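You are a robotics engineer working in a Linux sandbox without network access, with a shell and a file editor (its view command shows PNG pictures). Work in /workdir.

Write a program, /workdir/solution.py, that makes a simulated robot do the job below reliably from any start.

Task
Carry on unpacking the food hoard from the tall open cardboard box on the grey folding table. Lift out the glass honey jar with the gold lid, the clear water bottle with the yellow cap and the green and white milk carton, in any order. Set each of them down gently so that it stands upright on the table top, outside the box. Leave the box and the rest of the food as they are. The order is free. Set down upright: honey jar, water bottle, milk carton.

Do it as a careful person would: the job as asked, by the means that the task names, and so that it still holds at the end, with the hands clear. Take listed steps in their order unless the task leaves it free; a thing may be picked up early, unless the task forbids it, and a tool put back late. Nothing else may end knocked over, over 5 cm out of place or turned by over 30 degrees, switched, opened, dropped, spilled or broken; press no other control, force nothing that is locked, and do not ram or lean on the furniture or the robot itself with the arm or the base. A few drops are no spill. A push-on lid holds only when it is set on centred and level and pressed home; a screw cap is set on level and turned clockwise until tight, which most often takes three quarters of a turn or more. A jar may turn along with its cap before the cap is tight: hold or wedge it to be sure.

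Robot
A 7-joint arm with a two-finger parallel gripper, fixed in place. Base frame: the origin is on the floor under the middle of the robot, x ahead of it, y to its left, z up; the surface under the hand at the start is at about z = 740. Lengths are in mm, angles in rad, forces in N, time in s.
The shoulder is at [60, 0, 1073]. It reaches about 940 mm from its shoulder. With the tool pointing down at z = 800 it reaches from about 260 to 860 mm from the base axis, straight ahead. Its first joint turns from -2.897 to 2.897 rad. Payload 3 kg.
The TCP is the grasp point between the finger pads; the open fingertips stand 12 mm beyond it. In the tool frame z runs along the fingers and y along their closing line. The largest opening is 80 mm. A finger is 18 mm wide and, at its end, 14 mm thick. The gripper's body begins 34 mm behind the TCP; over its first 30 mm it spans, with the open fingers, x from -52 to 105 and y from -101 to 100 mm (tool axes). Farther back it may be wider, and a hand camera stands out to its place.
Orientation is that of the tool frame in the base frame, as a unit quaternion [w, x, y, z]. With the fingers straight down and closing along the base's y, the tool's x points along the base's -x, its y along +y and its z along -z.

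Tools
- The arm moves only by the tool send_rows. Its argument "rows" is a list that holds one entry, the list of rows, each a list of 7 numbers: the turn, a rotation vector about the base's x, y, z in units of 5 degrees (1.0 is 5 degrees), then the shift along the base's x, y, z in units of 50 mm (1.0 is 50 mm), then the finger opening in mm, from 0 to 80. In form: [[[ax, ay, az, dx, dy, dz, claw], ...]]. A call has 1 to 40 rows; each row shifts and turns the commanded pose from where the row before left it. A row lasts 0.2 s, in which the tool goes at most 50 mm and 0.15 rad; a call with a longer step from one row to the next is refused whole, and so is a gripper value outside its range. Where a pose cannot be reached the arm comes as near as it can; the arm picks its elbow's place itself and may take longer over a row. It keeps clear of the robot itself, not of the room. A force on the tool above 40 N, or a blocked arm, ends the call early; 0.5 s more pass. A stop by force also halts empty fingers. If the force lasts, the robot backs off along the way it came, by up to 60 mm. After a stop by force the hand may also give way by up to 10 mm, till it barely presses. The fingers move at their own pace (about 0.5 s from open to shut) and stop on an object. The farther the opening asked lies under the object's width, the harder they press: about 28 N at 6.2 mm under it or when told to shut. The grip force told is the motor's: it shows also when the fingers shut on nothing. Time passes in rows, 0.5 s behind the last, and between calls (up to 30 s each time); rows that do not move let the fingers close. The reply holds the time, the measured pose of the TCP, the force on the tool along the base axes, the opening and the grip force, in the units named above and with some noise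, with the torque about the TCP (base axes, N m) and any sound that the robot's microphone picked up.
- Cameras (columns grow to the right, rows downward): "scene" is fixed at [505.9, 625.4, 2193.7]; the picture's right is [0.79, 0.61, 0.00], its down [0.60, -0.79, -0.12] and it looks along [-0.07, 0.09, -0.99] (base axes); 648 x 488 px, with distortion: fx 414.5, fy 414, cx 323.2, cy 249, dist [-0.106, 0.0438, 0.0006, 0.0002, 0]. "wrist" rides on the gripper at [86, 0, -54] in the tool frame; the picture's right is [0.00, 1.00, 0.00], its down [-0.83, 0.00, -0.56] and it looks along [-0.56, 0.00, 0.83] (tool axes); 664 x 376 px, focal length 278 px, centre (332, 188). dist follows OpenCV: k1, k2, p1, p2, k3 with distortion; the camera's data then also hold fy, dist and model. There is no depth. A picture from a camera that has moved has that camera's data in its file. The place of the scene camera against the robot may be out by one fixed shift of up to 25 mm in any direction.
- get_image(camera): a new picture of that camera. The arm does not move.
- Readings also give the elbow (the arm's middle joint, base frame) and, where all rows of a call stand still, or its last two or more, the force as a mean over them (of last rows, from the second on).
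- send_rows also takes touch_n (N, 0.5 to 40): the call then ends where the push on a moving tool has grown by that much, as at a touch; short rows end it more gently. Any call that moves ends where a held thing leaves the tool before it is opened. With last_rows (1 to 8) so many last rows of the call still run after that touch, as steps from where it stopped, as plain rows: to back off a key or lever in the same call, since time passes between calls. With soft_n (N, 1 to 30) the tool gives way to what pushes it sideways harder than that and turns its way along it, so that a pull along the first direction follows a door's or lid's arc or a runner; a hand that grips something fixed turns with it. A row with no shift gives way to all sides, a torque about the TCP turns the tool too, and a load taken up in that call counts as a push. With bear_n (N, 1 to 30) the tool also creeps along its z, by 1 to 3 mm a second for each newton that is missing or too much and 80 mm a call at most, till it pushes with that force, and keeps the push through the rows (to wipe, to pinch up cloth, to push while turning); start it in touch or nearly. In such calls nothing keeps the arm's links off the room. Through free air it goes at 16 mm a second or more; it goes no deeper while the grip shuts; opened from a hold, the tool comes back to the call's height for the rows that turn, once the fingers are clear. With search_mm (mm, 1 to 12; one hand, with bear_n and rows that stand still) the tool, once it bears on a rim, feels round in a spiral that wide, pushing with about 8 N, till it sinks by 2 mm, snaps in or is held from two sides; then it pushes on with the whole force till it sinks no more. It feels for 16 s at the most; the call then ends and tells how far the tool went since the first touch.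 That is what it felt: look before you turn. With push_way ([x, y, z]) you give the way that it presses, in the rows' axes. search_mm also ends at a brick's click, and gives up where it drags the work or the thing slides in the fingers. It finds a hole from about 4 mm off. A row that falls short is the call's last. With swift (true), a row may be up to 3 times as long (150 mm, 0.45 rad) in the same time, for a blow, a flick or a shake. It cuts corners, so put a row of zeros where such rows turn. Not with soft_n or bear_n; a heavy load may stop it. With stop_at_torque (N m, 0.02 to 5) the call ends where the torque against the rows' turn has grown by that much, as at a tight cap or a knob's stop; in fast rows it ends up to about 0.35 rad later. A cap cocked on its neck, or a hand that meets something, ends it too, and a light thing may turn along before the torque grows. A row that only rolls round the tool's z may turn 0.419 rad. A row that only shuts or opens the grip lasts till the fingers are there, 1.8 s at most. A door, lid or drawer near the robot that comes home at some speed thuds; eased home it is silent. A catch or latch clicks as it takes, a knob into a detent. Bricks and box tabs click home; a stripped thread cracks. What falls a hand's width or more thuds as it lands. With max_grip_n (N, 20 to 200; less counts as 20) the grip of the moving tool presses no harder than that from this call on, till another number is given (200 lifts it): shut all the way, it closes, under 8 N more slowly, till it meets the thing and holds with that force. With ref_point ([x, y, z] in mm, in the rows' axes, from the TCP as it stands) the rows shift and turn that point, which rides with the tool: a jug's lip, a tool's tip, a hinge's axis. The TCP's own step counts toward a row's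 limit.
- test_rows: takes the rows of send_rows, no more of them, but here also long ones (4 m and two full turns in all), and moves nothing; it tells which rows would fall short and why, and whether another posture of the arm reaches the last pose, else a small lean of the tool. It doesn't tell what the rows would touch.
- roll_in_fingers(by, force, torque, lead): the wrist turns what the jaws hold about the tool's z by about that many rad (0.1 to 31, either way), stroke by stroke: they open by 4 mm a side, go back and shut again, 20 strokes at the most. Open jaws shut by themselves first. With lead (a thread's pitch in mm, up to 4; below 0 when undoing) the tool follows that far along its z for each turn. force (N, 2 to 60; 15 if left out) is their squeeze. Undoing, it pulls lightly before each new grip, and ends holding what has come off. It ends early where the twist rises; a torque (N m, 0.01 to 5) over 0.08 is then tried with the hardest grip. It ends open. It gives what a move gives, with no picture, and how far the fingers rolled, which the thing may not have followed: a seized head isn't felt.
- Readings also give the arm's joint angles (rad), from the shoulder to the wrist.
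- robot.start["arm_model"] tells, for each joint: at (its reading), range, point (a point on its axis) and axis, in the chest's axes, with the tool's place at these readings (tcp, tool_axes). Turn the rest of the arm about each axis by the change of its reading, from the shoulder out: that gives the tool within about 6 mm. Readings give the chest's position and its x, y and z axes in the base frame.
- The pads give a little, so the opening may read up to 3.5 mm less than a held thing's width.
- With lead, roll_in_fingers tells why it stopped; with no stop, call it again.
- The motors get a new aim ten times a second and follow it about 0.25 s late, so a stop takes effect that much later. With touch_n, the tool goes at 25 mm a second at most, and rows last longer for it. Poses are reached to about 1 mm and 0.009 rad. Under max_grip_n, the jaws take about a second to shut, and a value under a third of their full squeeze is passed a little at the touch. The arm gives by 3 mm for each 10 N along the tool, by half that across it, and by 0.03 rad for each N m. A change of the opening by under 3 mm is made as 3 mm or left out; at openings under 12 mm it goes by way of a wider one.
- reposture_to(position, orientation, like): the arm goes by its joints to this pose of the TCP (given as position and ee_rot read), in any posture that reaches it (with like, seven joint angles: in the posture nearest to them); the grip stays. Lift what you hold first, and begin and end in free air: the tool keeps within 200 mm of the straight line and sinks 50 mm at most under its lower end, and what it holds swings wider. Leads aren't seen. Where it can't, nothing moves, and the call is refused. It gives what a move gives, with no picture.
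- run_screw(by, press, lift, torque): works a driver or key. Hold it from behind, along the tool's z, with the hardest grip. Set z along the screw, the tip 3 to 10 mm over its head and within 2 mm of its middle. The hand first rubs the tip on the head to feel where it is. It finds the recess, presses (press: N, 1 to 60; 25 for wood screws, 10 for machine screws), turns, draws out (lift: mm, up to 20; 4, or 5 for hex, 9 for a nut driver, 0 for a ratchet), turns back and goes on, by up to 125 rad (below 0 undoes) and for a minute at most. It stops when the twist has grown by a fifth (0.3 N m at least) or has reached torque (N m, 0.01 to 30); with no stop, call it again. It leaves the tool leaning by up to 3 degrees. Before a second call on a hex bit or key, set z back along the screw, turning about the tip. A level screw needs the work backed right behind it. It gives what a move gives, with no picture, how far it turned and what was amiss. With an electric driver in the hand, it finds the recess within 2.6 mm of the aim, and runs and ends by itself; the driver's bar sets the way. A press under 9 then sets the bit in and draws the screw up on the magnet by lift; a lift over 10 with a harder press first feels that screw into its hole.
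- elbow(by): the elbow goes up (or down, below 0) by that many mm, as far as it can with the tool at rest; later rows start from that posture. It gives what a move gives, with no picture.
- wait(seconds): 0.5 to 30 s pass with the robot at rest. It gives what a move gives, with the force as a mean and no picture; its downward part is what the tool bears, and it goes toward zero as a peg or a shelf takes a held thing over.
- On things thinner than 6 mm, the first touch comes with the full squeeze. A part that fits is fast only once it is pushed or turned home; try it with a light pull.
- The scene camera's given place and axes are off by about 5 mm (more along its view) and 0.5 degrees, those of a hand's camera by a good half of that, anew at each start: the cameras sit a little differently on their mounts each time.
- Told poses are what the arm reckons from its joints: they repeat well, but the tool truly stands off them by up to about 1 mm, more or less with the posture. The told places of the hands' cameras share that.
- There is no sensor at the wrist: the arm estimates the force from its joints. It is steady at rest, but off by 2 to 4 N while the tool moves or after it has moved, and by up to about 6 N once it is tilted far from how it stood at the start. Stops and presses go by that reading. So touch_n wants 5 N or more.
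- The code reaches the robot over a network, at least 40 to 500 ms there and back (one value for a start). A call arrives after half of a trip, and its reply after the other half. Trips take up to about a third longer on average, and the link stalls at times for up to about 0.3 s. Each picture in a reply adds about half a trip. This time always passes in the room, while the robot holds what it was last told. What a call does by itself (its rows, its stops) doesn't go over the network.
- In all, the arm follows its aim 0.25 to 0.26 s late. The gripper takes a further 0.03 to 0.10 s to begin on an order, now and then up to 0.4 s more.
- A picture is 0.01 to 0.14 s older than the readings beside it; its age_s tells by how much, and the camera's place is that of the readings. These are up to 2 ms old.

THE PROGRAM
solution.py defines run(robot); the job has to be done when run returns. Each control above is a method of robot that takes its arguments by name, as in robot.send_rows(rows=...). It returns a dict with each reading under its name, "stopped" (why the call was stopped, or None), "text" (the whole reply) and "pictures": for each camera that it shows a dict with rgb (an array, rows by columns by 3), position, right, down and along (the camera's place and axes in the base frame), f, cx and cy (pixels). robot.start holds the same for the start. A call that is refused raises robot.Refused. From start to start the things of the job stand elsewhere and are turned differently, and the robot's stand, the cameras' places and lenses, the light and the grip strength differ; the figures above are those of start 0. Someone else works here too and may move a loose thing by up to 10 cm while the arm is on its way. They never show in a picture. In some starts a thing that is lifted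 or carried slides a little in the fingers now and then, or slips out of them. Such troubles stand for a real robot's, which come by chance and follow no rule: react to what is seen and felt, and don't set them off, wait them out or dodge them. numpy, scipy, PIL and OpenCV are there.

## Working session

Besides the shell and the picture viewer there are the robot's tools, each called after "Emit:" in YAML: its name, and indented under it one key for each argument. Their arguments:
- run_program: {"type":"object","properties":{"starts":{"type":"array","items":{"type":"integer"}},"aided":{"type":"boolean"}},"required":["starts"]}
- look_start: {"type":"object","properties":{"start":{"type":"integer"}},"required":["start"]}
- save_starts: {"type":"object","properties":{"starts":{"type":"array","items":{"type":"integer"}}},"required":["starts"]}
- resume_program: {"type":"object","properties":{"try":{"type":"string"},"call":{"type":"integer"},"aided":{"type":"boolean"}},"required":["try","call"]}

Start 0 reads:
time_s: 0.0
position: [286.9, 340.2, 1255.7]
ee_rot: [0.0, 0.0, 1.0, 0.0]
wrist_force: [0.0, 0.0, 0.0]
wrist_torque: [0.0, 0.0, 0.0]
opening: 79.9
gripper_force: 0.2
joint angles: [0.88, -0.459, 0.079, 2.061, 0.033, 1.539, 0.949]
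elbow: [13.1, -47.0, 1393.0]
chest position: [0.1, 0.1, 1073.0]
chest axes: [[1.0, 0.0, 0.0], [0.0, 1.0, 0.0], [0.0, 0.0, 1.0]]
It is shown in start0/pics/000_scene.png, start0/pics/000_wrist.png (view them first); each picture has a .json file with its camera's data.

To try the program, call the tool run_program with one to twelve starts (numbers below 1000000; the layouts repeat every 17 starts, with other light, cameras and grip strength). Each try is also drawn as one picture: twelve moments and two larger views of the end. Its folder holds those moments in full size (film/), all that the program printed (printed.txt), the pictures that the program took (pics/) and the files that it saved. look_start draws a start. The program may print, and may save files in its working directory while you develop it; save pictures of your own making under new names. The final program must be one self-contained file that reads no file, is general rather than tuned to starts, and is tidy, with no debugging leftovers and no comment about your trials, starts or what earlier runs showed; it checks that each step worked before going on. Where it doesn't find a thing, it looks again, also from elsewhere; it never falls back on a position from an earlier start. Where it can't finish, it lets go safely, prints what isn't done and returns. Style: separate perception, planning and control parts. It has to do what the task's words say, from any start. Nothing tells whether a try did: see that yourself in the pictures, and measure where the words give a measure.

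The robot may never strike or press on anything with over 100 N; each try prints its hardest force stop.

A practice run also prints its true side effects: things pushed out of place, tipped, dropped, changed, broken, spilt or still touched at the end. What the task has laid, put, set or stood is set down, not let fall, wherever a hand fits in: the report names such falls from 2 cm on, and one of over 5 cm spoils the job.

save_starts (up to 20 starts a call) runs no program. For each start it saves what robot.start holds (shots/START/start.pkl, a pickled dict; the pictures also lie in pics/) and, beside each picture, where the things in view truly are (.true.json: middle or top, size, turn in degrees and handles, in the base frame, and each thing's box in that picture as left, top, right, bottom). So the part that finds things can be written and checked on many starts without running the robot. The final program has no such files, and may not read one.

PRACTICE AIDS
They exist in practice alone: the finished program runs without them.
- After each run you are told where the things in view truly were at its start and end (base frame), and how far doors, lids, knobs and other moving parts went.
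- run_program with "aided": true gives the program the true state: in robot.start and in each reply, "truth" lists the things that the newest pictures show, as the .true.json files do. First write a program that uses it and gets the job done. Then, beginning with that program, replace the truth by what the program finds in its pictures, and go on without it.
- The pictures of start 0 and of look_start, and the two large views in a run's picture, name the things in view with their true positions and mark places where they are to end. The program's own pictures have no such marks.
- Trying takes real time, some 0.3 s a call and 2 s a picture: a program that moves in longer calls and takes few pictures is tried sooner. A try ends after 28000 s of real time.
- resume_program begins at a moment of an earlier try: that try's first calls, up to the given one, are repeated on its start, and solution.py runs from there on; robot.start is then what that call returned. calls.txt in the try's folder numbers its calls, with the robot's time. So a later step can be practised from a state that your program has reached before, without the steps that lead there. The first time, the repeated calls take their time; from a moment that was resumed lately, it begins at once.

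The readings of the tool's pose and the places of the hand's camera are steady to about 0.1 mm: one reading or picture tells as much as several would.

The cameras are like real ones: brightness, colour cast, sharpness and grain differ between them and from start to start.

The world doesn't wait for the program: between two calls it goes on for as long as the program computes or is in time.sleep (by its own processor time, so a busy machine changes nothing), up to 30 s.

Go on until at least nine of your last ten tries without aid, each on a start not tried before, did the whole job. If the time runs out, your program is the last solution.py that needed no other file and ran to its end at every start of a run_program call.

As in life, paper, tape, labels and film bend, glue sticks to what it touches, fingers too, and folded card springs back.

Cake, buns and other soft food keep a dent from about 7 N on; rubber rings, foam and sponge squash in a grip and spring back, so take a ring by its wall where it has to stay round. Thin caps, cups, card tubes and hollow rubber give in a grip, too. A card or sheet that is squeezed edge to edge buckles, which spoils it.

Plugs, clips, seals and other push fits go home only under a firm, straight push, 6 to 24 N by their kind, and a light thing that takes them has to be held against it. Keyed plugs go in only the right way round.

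```bash
cd /workdir; ls -laR . | head -50; cat start0/pics/*.json; nproc; free -g; python3 -c "import cv2, numpy, scipy; print(cv2.__version__, numpy.__version__, scipy.__version__)"; pip list 2>/dev/null
```

```text
.:
total 16
drwxr-xr-x  4 agent agent 4096 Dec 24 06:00 .
drwxr-xr-x 22 root  root  4096 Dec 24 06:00 ..
drwxr-xr-x  2 agent agent 4096 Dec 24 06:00 pics
drwxr-xr-x  3 agent agent 4096 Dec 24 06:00 start0

./pics:
total 8
drwxr-xr-x 2 agent agent 4096 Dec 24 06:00 .
drwxr-xr-x 4 agent agent 4096 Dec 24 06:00 ..

./start0:
total 12
drwxr-xr-x 3 agent agent 4096 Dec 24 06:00 .
drwxr-xr-x 4 agent agent 4096 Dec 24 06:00 ..
drwxr-xr-x 2 agent agent 4096 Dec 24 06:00 pics

./start0/pics:
total 780
drwxr-xr-x 2 agent agent   4096 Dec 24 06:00 .
drwxr-xr-x 3 agent agent   4096 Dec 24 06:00 ..
-rw-r--r-- 1 agent agent    271 Jan  1  1970 000_scene.json
-rw-r--r-- 1 agent agent 375407 Jan  1  1970 000_scene.png
-rw-r--r-- 1 agent agent    195 Jan  1  1970 000_wrist.json
-rw-r--r-- 1 agent agent 403079 Jan  1  1970 000_wrist.png
{"position": [505.9, 625.4, 2193.7], "right": [0.7933, 0.6089, 0.0], "down": [0.6048, -0.788, -0.1155], "along": [-0.0703, 0.0916, -0.9933], "f": 414.5, "cx": 323.2, "cy": 249.0, "fy": 414.0, "dist": [-0.106, 0.0438, 0.0006, 0.0002, 0], "model": "radial", "age_s": 0.086}{"position": [200.5, 339.6, 1310.3], "right": [-0.0002, 1.0, -0.0027], "down": [0.8267, 0.0018, 0.5626], "along": [0.5626, -0.0021, -0.8267], "f": 277.7, "cx": 332.0, "cy": 188.0, "age_s": 0.043}2
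               total        used        free      shared  buff/cache   available
Mem:               3           0           3           0           0           3
Swap:              0           0           0
4.12.0 2.3.5 1.16.1
```

View /workdir/start0/pics/000_scene.png

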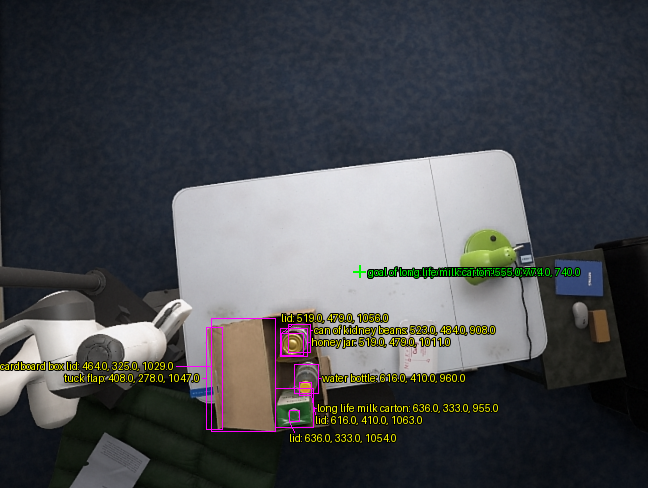

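View /workdir/start0/pics/000_wrist.png

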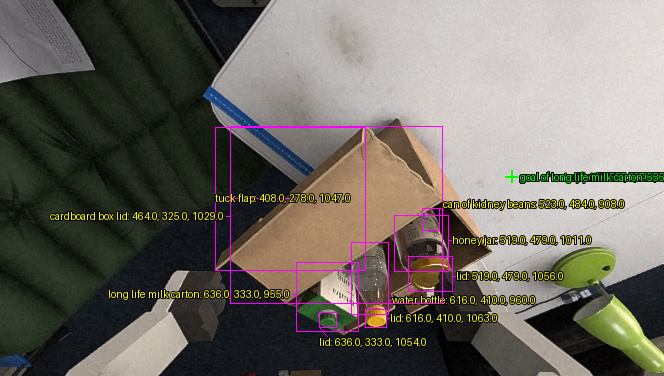

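Emit:
save_starts:
  starts: [0,1,2,3,4,5,6,7,8,9,10,11,12,13,14,15,16]

```text
shots/0: start.pkl, pics/000_scene.true.json, pics/000_wrist.true.json
shots/1: start.pkl, pics/000_scene.true.json, pics/000_wrist.true.json
shots/2: start.pkl, pics/000_scene.true.json, pics/000_wrist.true.json
shots/3: start.pkl, pics/000_scene.true.json, pics/000_wrist.true.json
shots/4: start.pkl, pics/000_scene.true.json, pics/000_wrist.true.json
shots/5: start.pkl, pics/000_scene.true.json, pics/000_wrist.true.json
shots/6: start.pkl, pics/000_scene.true.json, pics/000_wrist.true.json
shots/7: start.pkl, pics/000_scene.true.json, pics/000_wrist.true.json
shots/8: start.pkl, pics/000_scene.true.json, pics/000_wrist.true.json
shots/9: start.pkl, pics/000_scene.true.json, pics/000_wrist.true.json
shots/10: start.pkl, pics/000_scene.true.json, pics/000_wrist.true.json
shots/11: start.pkl, pics/000_scene.true.json, pics/000_wrist.true.json
shots/12: start.pkl, pics/000_scene.true.json, pics/000_wrist.true.json
shots/13: start.pkl, pics/000_scene.true.json, pics/000_wrist.true.json
shots/14: start.pkl, pics/000_scene.true.json, pics/000_wrist.true.json
shots/15: start.pkl, pics/000_scene.true.json, pics/000_wrist.true.json
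shots/16: start.pkl, pics/000_scene.true.json, pics/000_wrist.true.json
```

```bash
cd /workdir; ls -R shots/0; cat shots/0/pics/000_scene.true.json; echo; cat shots/0/pics/000_wrist.true.json; echo; python3 -c "
import pickle
s=pickle.load(open('shots/0/start.pkl','rb'))
for k,v in s.items():
    if k=='pictures':
        for c,p in v.items():
            print(c,{a:(b.shape if hasattr(b,'shape') and a=='rgb' else b) for a,b in p.items()})
    else: print(k,repr(v))
"
```

```text
shots/0:
pics
start.pkl

shots/0/pics:
000_scene.json
000_scene.png
000_scene.true.json
000_wrist.json
000_wrist.png
000_wrist.true.json
{"time_s": 0.0, "things": [{"name": "honey jar", "centre": [519.0, 479.0, 1011.0], "size": [70.0, 70.0, 96.0], "yaw": -135.0, "tilt": 0, "foot_top_z": [963.0, 1059.0], "box": [280, 328, 307, 356]}, {"name": "folding table", "top": [555.0, 774.0, 740.0], "size": [1180.0, 700.0], "yaw": -135.0}, {"name": "water bottle", "centre": [616.0, 410.0, 960.0], "size": [64.0, 64.0, 213.0], "yaw": -135.0, "tilt": 0, "foot_top_z": [853.0, 1066.0], "box": [294, 364, 318, 393]}, {"name": "long life milk carton", "centre": [636.0, 333.0, 955.0], "size": [90.0, 61.0, 203.0], "yaw": -135.0, "tilt": 0, "foot_top_z": [853.0, 1056.0], "box": [275, 388, 313, 427]}, {"name": "tuck flap", "centre": [408.0, 278.0, 1047.0], "moves": "turns", "axis": [0.71, -0.71, 0.0], "pivot": [418.0, 271.0, 1030.0], "now": 3.0, "shut_open": [0.0, 90.0], "box": [206, 327, 222, 429]}, {"name": "cardboard box lid", "centre": [464.0, 325.0, 1029.0], "handles": [[328.0, 390.0, 1028.0]], "moves": "turns", "axis": [0.71, -0.71, 0.0], "pivot": [516.0, 369.0, 1030.0], "now": 180.1, "shut_open": [0.0, 180.0], "box": [211, 318, 275, 431]}, {"name": "lid", "centre": [519.0, 479.0, 1056.0], "size": [60.0, 59.0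, 14.0], "yaw": -135.0, "tilt": 0, "foot_top_z": [1049.0, 1063.0], "box": [281, 333, 303, 355]}, {"name": "lid", "centre": [616.0, 410.0, 1063.0], "size": [32.0, 32.0, 13.0], "yaw": -135.0, "tilt": 0, "foot_top_z": [1057.0, 1070.0], "box": [299, 382, 311, 395]}, {"name": "lid", "centre": [636.0, 333.0, 1054.0], "size": [27.0, 27.0, 11.0], "yaw": -135.0, "tilt": 0, "foot_top_z": [1049.0, 1060.0], "box": [289, 410, 299, 421]}, {"name": "can of kidney beans", "centre": [523.0, 484.0, 908.0], "size": [75.0, 75.0, 110.0], "yaw": -25.0, "tilt": 0, "foot_top_z": [853.0, 963.0], "box": [288, 324, 310, 352]}]}
{"time_s": 0.0, "things": [{"name": "honey jar", "centre": [519.0, 479.0, 1011.0], "size": [70.0, 70.0, 96.0], "yaw": -135.0, "tilt": 0, "foot_top_z": [963.0, 1059.0], "box": [394, 215, 448, 271]}, {"name": "folding table", "top": [555.0, 774.0, 740.0], "size": [1180.0, 700.0], "yaw": -135.0}, {"name": "water bottle", "centre": [616.0, 410.0, 960.0], "size": [64.0, 64.0, 213.0], "yaw": -135.0, "tilt": 0, "foot_top_z": [853.0, 1066.0], "box": [351, 242, 388, 314]}, {"name": "long life milk carton", "centre": [636.0, 333.0, 955.0], "size": [90.0, 61.0, 203.0], "yaw": -135.0, "tilt": 0, "foot_top_z": [853.0, 1056.0], "box": [296, 262, 358, 331]}, {"name": "tuck flap", "centre": [408.0, 278.0, 1047.0], "moves": "turns", "axis": [0.71, -0.71, 0.0], "pivot": [418.0, 271.0, 1030.0], "now": 3.0, "shut_open": [0.0, 90.0], "box": [215, 127, 365, 270]}, {"name": "cardboard box lid", "centre": [464.0, 325.0, 1029.0], "handles": [[328.0, 390.0, 1028.0]], "moves": "turns", "axis": [0.71, -0.71, 0.0], "pivot": [516.0, 369.0, 1030.0], "now": 180.1, "shut_open": [0.0, 180.0], "box": [230, 126, 442, 303]}, {"name": "lid", "centre": [519.0, 479.0, 1056.0], "size": [60.0, 59.0, 14.0], "yaw": -135.0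, "tilt": 0, "foot_top_z": [1049.0, 1063.0], "box": [408, 256, 452, 291]}, {"name": "lid", "centre": [616.0, 410.0, 1063.0], "size": [32.0, 32.0, 13.0], "yaw": -135.0, "tilt": 0, "foot_top_z": [1057.0, 1070.0], "box": [365, 309, 386, 327]}, {"name": "lid", "centre": [636.0, 333.0, 1054.0], "size": [27.0, 27.0, 11.0], "yaw": -135.0, "tilt": 0, "foot_top_z": [1049.0, 1060.0], "box": [319, 312, 336, 327]}, {"name": "can of kidney beans", "centre": [523.0, 484.0, 908.0], "size": [75.0, 75.0, 110.0], "yaw": -25.0, "tilt": 0, "foot_top_z": [853.0, 963.0], "box": [422, 208, 439, 230]}]}
stopped None
text 'time_s: 0.0\nposition: [286.9, 340.2, 1255.7]\nee_rot: [0.0, 0.0, 1.0, 0.0]\nwrist_force: [0.0, 0.0, 0.0]\nwrist_torque: [0.0, 0.0, 0.0]\nopening: 79.9\ngripper_force: 0.2\njoint angles: [0.88, -0.459, 0.079, 2.061, 0.033, 1.539, 0.949]\nelbow: [13.1, -47.0, 1393.0]\nchest position: [0.1, 0.1, 1073.0]\nchest axes: [[1.0, 0.0, 0.0], [0.0, 1.0, 0.0], [0.0, 0.0, 1.0]]'
time_s 0.0
position [286.9, 340.2, 1255.7]
ee_rot [0.0, 0.0, 1.0, 0.0]
wrist_force [0.0, 0.0, 0.0]
wrist_torque [0.0, 0.0, 0.0]
opening 79.9
gripper_force 0.2
joint angles [0.88, -0.459, 0.079, 2.061, 0.033, 1.539, 0.949]
elbow [13.1, -47.0, 1393.0]
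chest position [0.1, 0.1, 1073.0]
chest axes [[1.0, 0.0, 0.0], [0.0, 1.0, 0.0], [0.0, 0.0, 1.0]]
scene {'position': array([ 505.9,  625.4, 2193.7]), 'right': array([0.7933, 0.6089, 0.    ]), 'down': array([ 0.6048, -0.788 , -0.1155]), 'along': array([-0.0703,  0.0916, -0.9933]), 'f': 414.5, 'cx': 323.2, 'cy': 249.0, 'fy': 414.0, 'dist': array([-0.106 ,  0.0438,  0.0006,  0.0002,  0.    ]), 'model': 'radial', 'age_s': 0.086, 'rgb': (488, 648, 3)}
wrist {'position': array([ 200.5,  339.6, 1310.3]), 'right': array([-2.0e-04,  1.0e+00, -2.7e-03]), 'down': array([0.8267, 0.0018, 0.5626]), 'along': array([ 0.5626, -0.0021, -0.8267]), 'f': 277.7, 'cx': 332.0, 'cy': 188.0, 'age_s': 0.043, 'rgb': (376, 664, 3)}
arm_model {'at': [0.87947, -0.4592, 0.07854, 2.06071, 0.03403, 1.53903, 0.94928], 'range': [[-2.86234, 2.86234], [-1.72788, 1.72788], [-2.86234, 2.86234], [0.10472, 3.03687], [-2.86234, 2.86234], [-0.57596, 3.12414], [-3.64774, 2.07694]], 'point': [[60.0, 0.0, 0.0], [60.0, 0.0, 0.0], [-29.3, -107.9, 283.3], [12.7, -47.0, 319.7], [235.5, 268.8, 389.9], [235.5, 268.8, 389.9], [286.9, 340.2, 282.8]], 'axis': [[0.0, 0.0, 1.0], [-0.7704, 0.6375, 0.0], [-0.2826, -0.3415, 0.8964], [-0.8129, 0.5814, -0.0348], [0.5823, 0.8123, -0.0319], [-0.8127, 0.5826, -0.0008], [0.0005, -0.0006, -1.0]], 'slides': [False, False, False, False, False, False, False], 'tcp': [286.9, 340.1, 182.8], 'tool_axes': [[-1.0, 0.0005, -0.0005], [0.0005, 1.0, -0.0006], [0.0005, -0.0006, -1.0]]}
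```

```bash
cd /workdir; python3 -c "
import pickle, json
import numpy as np, cv2
for i in range(17):
    s=pickle.load(open(f'shots/{i}/start.pkl','rb'))
    print('=====',i,s['position'],s['ee_rot'],s['chest position'],s['joint angles'],s['pictures']['scene']['position'],s['pictures']['scene']['along'], s['pictures']['scene']['rgb'].shape, s['pictures']['wrist']['f'])
    seen=set()
    for c in ['scene','wrist']:
        t=json.load(open(f'shots/{i}/pics/000_{c}.true.json'))
        for th in t['things']:
            th.pop('box',None)
            k=json.dumps(th)
            if k in seen: continue
            seen.add(k)
            print('  ',th['name'],th.get('centre',th.get('top')),th.get('size'),th.get('yaw'),th.get('foot_top_z',''),th.get('now',''),th.get('pivot',''))
"
python3 -c "
import cv2,numpy as np
for c in ['scene','wrist']:
  for k in range(3):
    ims=[cv2.imread(f'/workdir/shots/{i%17}/pics/000_{c}.png') for i in range(k*6,k*6+6)]
    ims=[cv2.resize(im,(ims[0].shape[1],ims[0].shape[0])) for im in ims]
    cv2.imwrite(f'/tmp/m_{c}{k}.png',np.vstack([np.hstack(ims[:3]),np.hstack(ims[3:])]))
"
```

```text
===== 0 [286.9, 340.2, 1255.7] [0.0, 0.0, 1.0, 0.0] [0.1, 0.1, 1073.0] [0.88, -0.459, 0.079, 2.061, 0.033, 1.539, 0.949] [ 505.9  625.4 2193.7] [-0.0703  0.0916 -0.9933] (488, 648, 3) 277.7
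   honey jar [519.0, 479.0, 1011.0] [70.0, 70.0, 96.0] -135.0 [963.0, 1059.0]  
   folding table [555.0, 774.0, 740.0] [1180.0, 700.0] -135.0   
   water bottle [616.0, 410.0, 960.0] [64.0, 64.0, 213.0] -135.0 [853.0, 1066.0]  
   long life milk carton [636.0, 333.0, 955.0] [90.0, 61.0, 203.0] -135.0 [853.0, 1056.0]  
   tuck flap [408.0, 278.0, 1047.0] None None  3.0 [418.0, 271.0, 1030.0]
   cardboard box lid [464.0, 325.0, 1029.0] None None  180.1 [516.0, 369.0, 1030.0]
   lid [519.0, 479.0, 1056.0] [60.0, 59.0, 14.0] -135.0 [1049.0, 1063.0]  
   lid [616.0, 410.0, 1063.0] [32.0, 32.0, 13.0] -135.0 [1057.0, 1070.0]  
   lid [636.0, 333.0, 1054.0] [27.0, 27.0, 11.0] -135.0 [1049.0, 1060.0]  
   can of kidney beans [523.0, 484.0, 908.0] [75.0, 75.0, 110.0] -25.0 [853.0, 963.0]  
===== 1 [62.1, 379.6, 1246.8] [0.0, 0.0, 1.0, -0.001] [0.0, -0.0, 1073.1] [1.239, -0.571, 0.236, 2.155, 0.126, 1.545, 1.435] [ 192.   900.9 2110.7] [ 0.3185 -0.1194 -0.9404] (488, 648, 3) 277.7
   honey jar [642.0, 589.0, 1011.0] [70.0, 70.0, 96.0] -135.0 [963.0, 1059.0]  
   folding table [590.0, 739.0, 740.0] [1180.0, 700.0] -135.0   
   water bottle [739.0, 520.0, 960.0] [64.0, 64.0, 213.0] -135.0 [853.0, 1066.0]  
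   long life milk carton [759.0, 443.0, 955.0] [90.0, 61.0, 203.0] -135.0 [853.0, 1056.0]  
===== 2 [168.3, 533.8, 1255.9] [0.0, 0.0, 1.0, -0.001] [-0.1, -0.1, 1073.2] [1.34, -0.038, 0.03, 1.639, 0.002, 1.543, 1.37] [-131.7  742.7 2179.1] [-0.0489  0.0273 -0.9984] (488, 648, 3) 277.7
   honey jar [-12.0, 737.0, 1011.0] [70.0, 70.0, 96.0] -90.0 [963.0, 1059.0]  
   folding table [-155.0, 890.0, 740.0] [1180.0, 700.0] -90.0   
   water bottle [105.0, 757.0, 960.0] [64.0, 64.0, 213.0] -90.0 [853.0, 1066.0]  
   long life milk carton [173.0, 717.0, 955.0] [90.0, 61.0, 203.0] -90.0 [853.0, 1056.0]  
   tuck flap [51.0, 517.0, 1047.0] None None  3.0 [63.0, 520.0, 1030.0]
   cardboard box lid [58.0, 590.0, 1029.0] None None  180.1 [63.0, 658.0, 1030.0]
   lid [173.0, 717.0, 1054.0] [27.0, 27.0, 11.0] -90.0 [1049.0, 1060.0]  
   lid [105.0, 757.0, 1063.0] [32.0, 32.0, 13.0] -90.0 [1057.0, 1070.0]  
   lid [-12.0, 737.0, 1056.0] [60.0, 59.0, 14.0] -90.0 [1049.0, 1063.0]  
   locking tongue [65.0, 830.0, 1017.0] None None  -6.0 [65.0, 830.0, 1003.0]
   locking tab [65.0, 818.0, 1001.0] None None  -0.0 [65.0, 806.0, 1003.0]
   can of kidney beans [-13.0, 743.0, 908.0] [75.0, 75.0, 110.0] 20.0 [853.0, 963.0]  
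===== 3 [318.7, -202.5, 1237.4] [0.0, 0.0, 1.0, -0.001] [0.1, 0.1, 1073.1] [-0.387, -0.73, -0.183, 2.293, -0.124, 1.571, -0.524] [ 127.  -522.7 2265.7] [ 0.022  -0.1835 -0.9828] (488, 648, 3) 277.7
   honey jar [225.0, -812.0, 1011.0] [70.0, 70.0, 96.0] 0.0 [963.0, 1059.0]  
   folding table [160.0, -955.0, 740.0] [1180.0, 700.0] 0.0   
   water bottle [205.0, -695.0, 960.0] [64.0, 64.0, 213.0] 0.0 [853.0, 1066.0]  
   long life milk carton [245.0, -627.0, 955.0] [90.0, 61.0, 203.0] 0.0 [853.0, 1056.0]  
===== 4 [66.9, 370.0, 1206.2] [0.0, 0.0, 1.0, 0.0] [-0.1, -0.0, 1072.9] [1.22, -0.62, 0.248, 2.293, 0.145, 1.456, 1.407] [ 324.8  639.9 2163.6] [ 0.1209  0.0561 -0.9911] (488, 648, 3) 277.7
   honey jar [406.0, 592.0, 1011.0] [70.0, 70.0, 96.0] -135.0 [963.0, 1059.0]  
   folding table [555.0, 774.0, 740.0] [1180.0, 700.0] -135.0   
   water bottle [503.0, 523.0, 960.0] [64.0, 64.0, 213.0] -135.0 [853.0, 1066.0]  
   long life milk carton [523.0, 446.0, 955.0] [90.0, 61.0, 203.0] -135.0 [853.0, 1056.0]  
   tuck flap [295.0, 391.0, 1047.0] None None  3.0 [305.0, 384.0, 1030.0]
   cardboard box lid [351.0, 438.0, 1029.0] None None  180.1 [403.0, 482.0, 1030.0]
   lid [406.0, 592.0, 1056.0] [60.0, 59.0, 14.0] -135.0 [1049.0, 1063.0]  
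===== 5 [424.1, 235.8, 1266.6] [0.0, 0.0, 1.0, 0.0] [-0.1, -0.1, 1072.9] [0.478, -0.377, 0.077, 1.963, 0.028, 1.555, 0.548] [ 671.5  513.3 2156.9] [-0.129   0.0942 -0.9872] (488, 648, 3) 277.7
   honey jar [411.0, 587.0, 1011.0] [70.0, 70.0, 96.0] -135.0 [963.0, 1059.0]  
   folding table [590.0, 739.0, 740.0] [1180.0, 700.0] -135.0   
   water bottle [508.0, 518.0, 960.0] [64.0, 64.0, 213.0] -135.0 [853.0, 1066.0]  
   long life milk carton [528.0, 441.0, 955.0] [90.0, 61.0, 203.0] -135.0 [853.0, 1056.0]  
   tuck flap [300.0, 386.0, 1047.0] None None  3.0 [310.0, 379.0, 1030.0]
   lid [528.0, 441.0, 1054.0] [27.0, 27.0, 11.0] -135.0 [1049.0, 1060.0]  
   cardboard box lid [356.0, 433.0, 1029.0] None None  180.1 [408.0, 477.0, 1030.0]
   lid [508.0, 518.0, 1063.0] [32.0, 32.0, 13.0] -135.0 [1057.0, 1070.0]  
   lid [411.0, 587.0, 1056.0] [60.0, 59.0, 14.0] -135.0 [1049.0, 1063.0]  
===== 6 [452.2, 183.7, 1179.0] [-0.001, 0.001, 1.0, 0.0] [0.1, 0.2, 1073.0] [0.38, -0.401, 0.049, 2.21, 0.021, 1.333, 0.422] [ 454.3 1046.1 2146.7] [ 0.0254 -0.1523 -0.988 ] (488, 648, 3) 277.7
   honey jar [613.0, 631.0, 1011.0] [70.0, 70.0, 96.0] -135.0 [963.0, 1059.0]  
   folding table [555.0, 774.0, 740.0] [1180.0, 700.0] -135.0   
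   water bottle [710.0, 562.0, 960.0] [64.0, 64.0, 213.0] -135.0 [853.0, 1066.0]  
   long life milk carton [730.0, 485.0, 955.0] [90.0, 61.0, 203.0] -135.0 [853.0, 1056.0]  
   tuck flap [502.0, 430.0, 1047.0] None None  3.0 [512.0, 423.0, 1030.0]
   cardboard box lid [558.0, 477.0, 1029.0] None None  180.1 [610.0, 521.0, 1030.0]
   lid [730.0, 485.0, 1054.0] [27.0, 27.0, 11.0] -135.0 [1049.0, 1060.0]  
===== 7 [183.3, 448.9, 1245.5] [0.0, -0.002, 1.0, 0.001] [0.1, -0.0, 1072.9] [1.257, -0.293, 0.04, 1.939, 0.012, 1.492, 1.29] [ 411.6  650.  2151.8] [ 0.106   0.0796 -0.9912] (488, 648, 3) 277.7
   honey jar [471.0, 597.0, 1011.0] [70.0, 70.0, 96.0] -135.0 [963.0, 1059.0]  
   folding table [590.0, 810.0, 740.0] [1180.0, 700.0] -135.0   
   water bottle [568.0, 529.0, 960.0] [64.0, 64.0, 213.0] -135.0 [853.0, 1066.0]  
   long life milk carton [588.0, 452.0, 955.0] [90.0, 61.0, 203.0] -135.0 [853.0, 1056.0]  
   tuck flap [360.0, 397.0, 1047.0] None None  3.0 [370.0, 390.0, 1030.0]
   cardboard box lid [416.0, 444.0, 1029.0] None None  180.1 [468.0, 488.0, 1030.0]
   lid [471.0, 597.0, 1056.0] [60.0, 59.0, 14.0] -135.0 [1049.0, 1063.0]  
   lid [568.0, 529.0, 1063.0] [32.0, 32.0, 13.0] -135.0 [1057.0, 1070.0]  
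   lid [588.0, 452.0, 1054.0] [27.0, 27.0, 11.0] -135.0 [1049.0, 1060.0]  
===== 8 [195.3, 329.2, 1270.9] [0.0, 0.0, 1.0, 0.0] [-0.2, 0.1, 1072.9] [1.105, -0.607, 0.052, 2.136, 0.03, 1.613, 1.148] [ 240.5  909.1 2124.5] [ 0.2502 -0.1227 -0.9604] (488, 648, 3) 277.7
   honey jar [438.0, 560.0, 1011.0] [70.0, 70.0, 96.0] -135.0 [963.0, 1059.0]  
   folding table [555.0, 774.0, 740.0] [1180.0, 700.0] -135.0   
   water bottle [534.0, 491.0, 960.0] [64.0, 64.0, 213.0] -135.0 [853.0, 1066.0]  
   long life milk carton [555.0, 414.0, 955.0] [90.0, 61.0, 203.0] -135.0 [853.0, 1056.0]  
   tuck flap [326.0, 360.0, 1047.0] None None  3.0 [337.0, 353.0, 1030.0]
   cardboard box lid [383.0, 406.0, 1029.0] None None  180.1 [435.0, 451.0, 1030.0]
   lid [438.0, 560.0, 1056.0] [60.0, 59.0, 14.0] -135.0 [1049.0, 1063.0]  
   lid [555.0, 414.0, 1054.0] [27.0, 27.0, 11.0] -135.0 [1049.0, 1060.0]  
   lid [534.0, 491.0, 1063.0] [32.0, 32.0, 13.0] -135.0 [1057.0, 1070.0]  
===== 9 [404.8, 267.7, 1255.2] [0.0, 0.0, 1.0, 0.0] [-0.0, 0.0, 1073.1] [0.579, -0.375, 0.065, 1.991, 0.024, 1.525, 0.637] [ 545.8  536.6 2176.9] [-0.0487  0.0976 -0.994 ] (488, 648, 3) 277.7
   honey jar [576.0, 523.0, 1011.0] [70.0, 70.0, 96.0] -135.0 [963.0, 1059.0]  
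   folding table [590.0, 739.0, 740.0] [1180.0, 700.0] -135.0   
   water bottle [672.0, 454.0, 960.0] [64.0, 64.0, 213.0] -135.0 [853.0, 1066.0]  
   long life milk carton [693.0, 377.0, 955.0] [90.0, 61.0, 203.0] -135.0 [853.0, 1056.0]  
   tuck flap [464.0, 322.0, 1047.0] None None  3.0 [475.0, 315.0, 1030.0]
   cardboard box lid [521.0, 369.0, 1029.0] None None  180.1 [573.0, 413.0, 1030.0]
   lid [576.0, 522.0, 1056.0] [60.0, 59.0, 14.0] -135.0 [1049.0, 1063.0]  
   lid [693.0, 377.0, 1054.0] [27.0, 27.0, 11.0] -135.0 [1049.0, 1060.0]  
   lid [672.0, 454.0, 1063.0] [32.0, 32.0, 13.0] -135.0 [1057.0, 1070.0]  
===== 10 [424.8, -151.6, 1231.9] [0.0, 0.001, 1.0, 0.0] [0.0, 0.1, 1073.0] [-0.304, -0.513, -0.068, 2.166, -0.033, 1.487, -0.36] [ 653.9  514.1 2094.8] [ 0.1492 -0.2417 -0.9588] (488, 648, 3) 277.7
   honey jar [655.0, 90.0, 1011.0] [70.0, 70.0, 96.0] 180.0 [963.0, 1059.0]  
   folding table [890.0, 155.0, 740.0] [1180.0, 700.0] 180.0   
   water bottle [675.0, -27.0, 960.0] [64.0, 64.0, 213.0] 180.0 [853.0, 1066.0]  
   long life milk carton [635.0, -96.0, 955.0] [90.0, 61.0, 203.0] 180.0 [853.0, 1056.0]  
   tuck flap [435.0, 27.0, 1047.0] None None  3.0 [438.0, 15.0, 1030.0]
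   cardboard box lid [508.0, 20.0, 1029.0] None None  180.1 [576.0, 15.0, 1030.0]
   lid [635.0, -96.0, 1054.0] [27.0, 27.0, 11.0] 180.0 [1049.0, 1060.0]  
   lid [675.0, -27.0, 1063.0] [32.0, 32.0, 13.0] 180.0 [1057.0, 1070.0]  
   lid [655.0, 90.0, 1056.0] [60.0, 59.0, 14.0] 180.0 [1049.0, 1063.0]  
   locking tab [736.0, 13.0, 1001.0] None None  -0.0 [724.0, 13.0, 1003.0]
   locking tongue [748.0, 13.0, 1017.0] None None  -6.0 [748.0, 13.0, 1003.0]
===== 11 [133.7, 391.3, 1169.6] [0.0, 0.0, 1.0, 0.0] [-0.0, -0.1, 1072.9] [1.318, -0.511, 0.054, 2.323, 0.028, 1.328, 1.358] [ 200.9  871.5 2120.3] [ 0.2489 -0.0711 -0.9659] (488, 648, 3) 277.7
   honey jar [493.0, 511.0, 1011.0] [70.0, 70.0, 96.0] -135.0 [963.0, 1059.0]  
   folding table [590.0, 810.0, 740.0] [1180.0, 700.0] -135.0   
   water bottle [590.0, 443.0, 960.0] [64.0, 64.0, 213.0] -135.0 [853.0, 1066.0]  
   long life milk carton [611.0, 366.0, 955.0] [90.0, 61.0, 203.0] -135.0 [853.0, 1056.0]  
   tuck flap [382.0, 311.0, 1047.0] None None  3.0 [393.0, 304.0, 1030.0]
   cardboard box lid [439.0, 358.0, 1029.0] None None  180.1 [491.0, 402.0, 1030.0]
   lid [493.0, 511.0, 1056.0] [60.0, 59.0, 14.0] -135.0 [1049.0, 1063.0]  
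===== 12 [533.5, 134.9, 1251.3] [0.0, -0.001, 1.0, -0.001] [0.0, -0.2, 1073.0] [0.257, -0.206, 0.019, 1.838, 0.003, 1.51, 0.274] [ 576.9 -179.  2084.3] [ 0.1067  0.2557 -0.9609] (488, 648, 3) 277.7
   honey jar [655.0, 91.0, 1011.0] [70.0, 70.0, 96.0] 180.0 [963.0, 1059.0]  
   folding table [890.0, 155.0, 740.0] [1180.0, 700.0] -180.0   
   water bottle [675.0, -26.0, 960.0] [64.0, 64.0, 213.0] 180.0 [853.0, 1066.0]  
   long life milk carton [635.0, -94.0, 955.0] [90.0, 61.0, 203.0] -180.0 [853.0, 1056.0]  
   lid [655.0, 91.0, 1056.0] [60.0, 59.0, 14.0] -180.0 [1049.0, 1063.0]  
   tuck flap [435.0, 28.0, 1047.0] None None  3.0 [438.0, 16.0, 1030.0]
   cardboard box lid [508.0, 21.0, 1029.0] None None  180.1 [576.0, 16.0, 1030.0]
   lid [675.0, -26.0, 1063.0] [32.0, 32.0, 13.0] 180.0 [1057.0, 1070.0]  
   lid [635.0, -94.0, 1054.0] [27.0, 27.0, 11.0] -180.0 [1049.0, 1060.0]  
   locking tongue [748.0, 14.0, 1017.0] None None  -6.0 [748.0, 14.0, 1003.0]
   locking tab [736.0, 14.0, 1001.0] None None  -0.0 [724.0, 14.0, 1003.0]
   can of kidney beans [661.0, 92.0, 908.0] [75.0, 75.0, 110.0] -70.0 [853.0, 963.0]  
   tall cardboard box [650.0, 16.0, 885.0] [148.0, 312.0, 290.0] -180.0 [740.0, 1030.0]  
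===== 13 [288.9, 431.4, 1274.3] [0.0, 0.0, 1.0, 0.0] [0.1, -0.0, 1072.9] [1.042, -0.206, 0.037, 1.778, 0.007, 1.569, 1.077] [ 540.   393.  2146.3] [-0.0504  0.1914 -0.9802] (488, 648, 3) 277.7
   honey jar [501.0, 448.0, 1011.0] [70.0, 70.0, 96.0] -135.0 [963.0, 1059.0]  
   folding table [590.0, 739.0, 740.0] [1180.0, 700.0] -135.0   
   water bottle [598.0, 380.0, 960.0] [64.0, 64.0, 213.0] -135.0 [853.0, 1066.0]  
   long life milk carton [619.0, 303.0, 955.0] [90.0, 61.0, 203.0] -135.0 [853.0, 1056.0]  
   lid [501.0, 448.0, 1056.0] [60.0, 59.0, 14.0] -135.0 [1049.0, 1063.0]  
   tuck flap [390.0, 248.0, 1047.0] None None  3.0 [401.0, 241.0, 1030.0]
   cardboard box lid [447.0, 295.0, 1029.0] None None  180.1 [499.0, 339.0, 1030.0]
   lid [598.0, 380.0, 1063.0] [32.0, 32.0, 13.0] -135.0 [1057.0, 1070.0]  
   lid [619.0, 303.0, 1054.0] [27.0, 27.0, 11.0] -135.0 [1049.0, 1060.0]  
   locking tongue [622.0, 459.0, 1017.0] None None  -6.0 [622.0, 459.0, 1003.0]
   locking tab [613.0, 450.0, 1001.0] None None  -0.0 [605.0, 442.0, 1003.0]
   can of kidney beans [505.0, 453.0, 908.0] [75.0, 75.0, 110.0] -25.0 [853.0, 963.0]  
===== 14 [446.9, 9.0, 1195.5] [0.0, 0.0, 1.0, 0.0] [0.0, 0.0, 1072.9] [0.003, -0.546, 0.016, 2.286, 0.009, 1.401, 0.014] [ 611.4  348.4 2152.5] [-0.1127  0.2066 -0.9719] (488, 648, 3) 277.7
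   honey jar [544.0, 491.0, 1011.0] [70.0, 70.0, 96.0] -135.0 [963.0, 1059.0]  
   folding table [590.0, 739.0, 740.0] [1180.0, 700.0] -135.0   
   water bottle [641.0, 422.0, 960.0] [64.0, 64.0, 213.0] -135.0 [853.0, 1066.0]  
   long life milk carton [661.0, 345.0, 955.0] [90.0, 61.0, 203.0] -135.0 [853.0, 1056.0]  
   tuck flap [433.0, 290.0, 1047.0] None None  3.0 [443.0, 283.0, 1030.0]
   cardboard box lid [489.0, 337.0, 1029.0] None None  180.1 [541.0, 381.0, 1030.0]
   lid [661.0, 345.0, 1054.0] [27.0, 27.0, 11.0] -135.0 [1049.0, 1060.0]  
===== 15 [45.0, 492.8, 1221.5] [0.001, 0.0, 1.0, 0.001] [-0.1, 0.1, 1073.0] [0.71, -0.314, 0.763, 1.918, 0.215, 1.456, 1.424] [-378.9  892.  2163.7] [ 0.1875 -0.0111 -0.9822] (488, 648, 3) 277.7
   honey jar [-12.0, 778.0, 1011.0] [70.0, 70.0, 96.0] -90.0 [963.0, 1059.0]  
   folding table [-155.0, 890.0, 740.0] [1180.0, 700.0] -90.0   
   water bottle [105.0, 798.0, 960.0] [64.0, 64.0, 213.0] -90.0 [853.0, 1066.0]  
   long life milk carton [174.0, 758.0, 955.0] [90.0, 61.0, 203.0] -90.0 [853.0, 1056.0]  
   tuck flap [51.0, 558.0, 1047.0] None None  3.0 [63.0, 560.0, 1030.0]
   cardboard box lid [58.0, 631.0, 1029.0] None None  180.1 [63.0, 699.0, 1030.0]
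   lid [-12.0, 778.0, 1056.0] [60.0, 59.0, 14.0] -90.0 [1049.0, 1063.0]  
   lid [174.0, 758.0, 1054.0] [27.0, 27.0, 11.0] -90.0 [1049.0, 1060.0]  
   lid [105.0, 798.0, 1063.0] [32.0, 32.0, 13.0] -90.0 [1057.0, 1070.0]  
   locking tab [65.0, 859.0, 1001.0] None None  -0.0 [65.0, 847.0, 1003.0]
   locking tongue [65.0, 871.0, 1017.0] None None  -6.0 [65.0, 871.0, 1003.0]
   can of kidney beans [-13.0, 784.0, 908.0] [75.0, 75.0, 110.0] 20.0 [853.0, 963.0]  
===== 16 [266.4, 412.4, 1218.0] [0.0, 0.0, 1.0, 0.0] [0.0, 0.0, 1073.2] [1.068, -0.312, 0.033, 2.028, 0.01, 1.426, 1.098] [ 363.1  813.2 2164.9] [ 0.0787 -0.0043 -0.9969] (488, 648, 3) 277.7
   honey jar [573.0, 591.0, 1011.0] [70.0, 70.0, 96.0] -135.0 [963.0, 1059.0]  
   folding table [590.0, 810.0, 740.0] [1180.0, 700.0] -135.0   
   water bottle [669.0, 522.0, 960.0] [64.0, 64.0, 213.0] -135.0 [853.0, 1066.0]  
   long life milk carton [690.0, 445.0, 955.0] [90.0, 61.0, 203.0] -135.0 [853.0, 1056.0]  
   tuck flap [462.0, 390.0, 1047.0] None None  3.0 [472.0, 383.0, 1030.0]
   cardboard box lid [518.0, 437.0, 1029.0] None None  180.1 [570.0, 481.0, 1030.0]
   lid [573.0, 590.0, 1056.0] [60.0, 59.0, 14.0] -135.0 [1049.0, 1063.0]  
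   lid [669.0, 522.0, 1063.0] [32.0, 32.0, 13.0] -135.0 [1057.0, 1070.0]  
```

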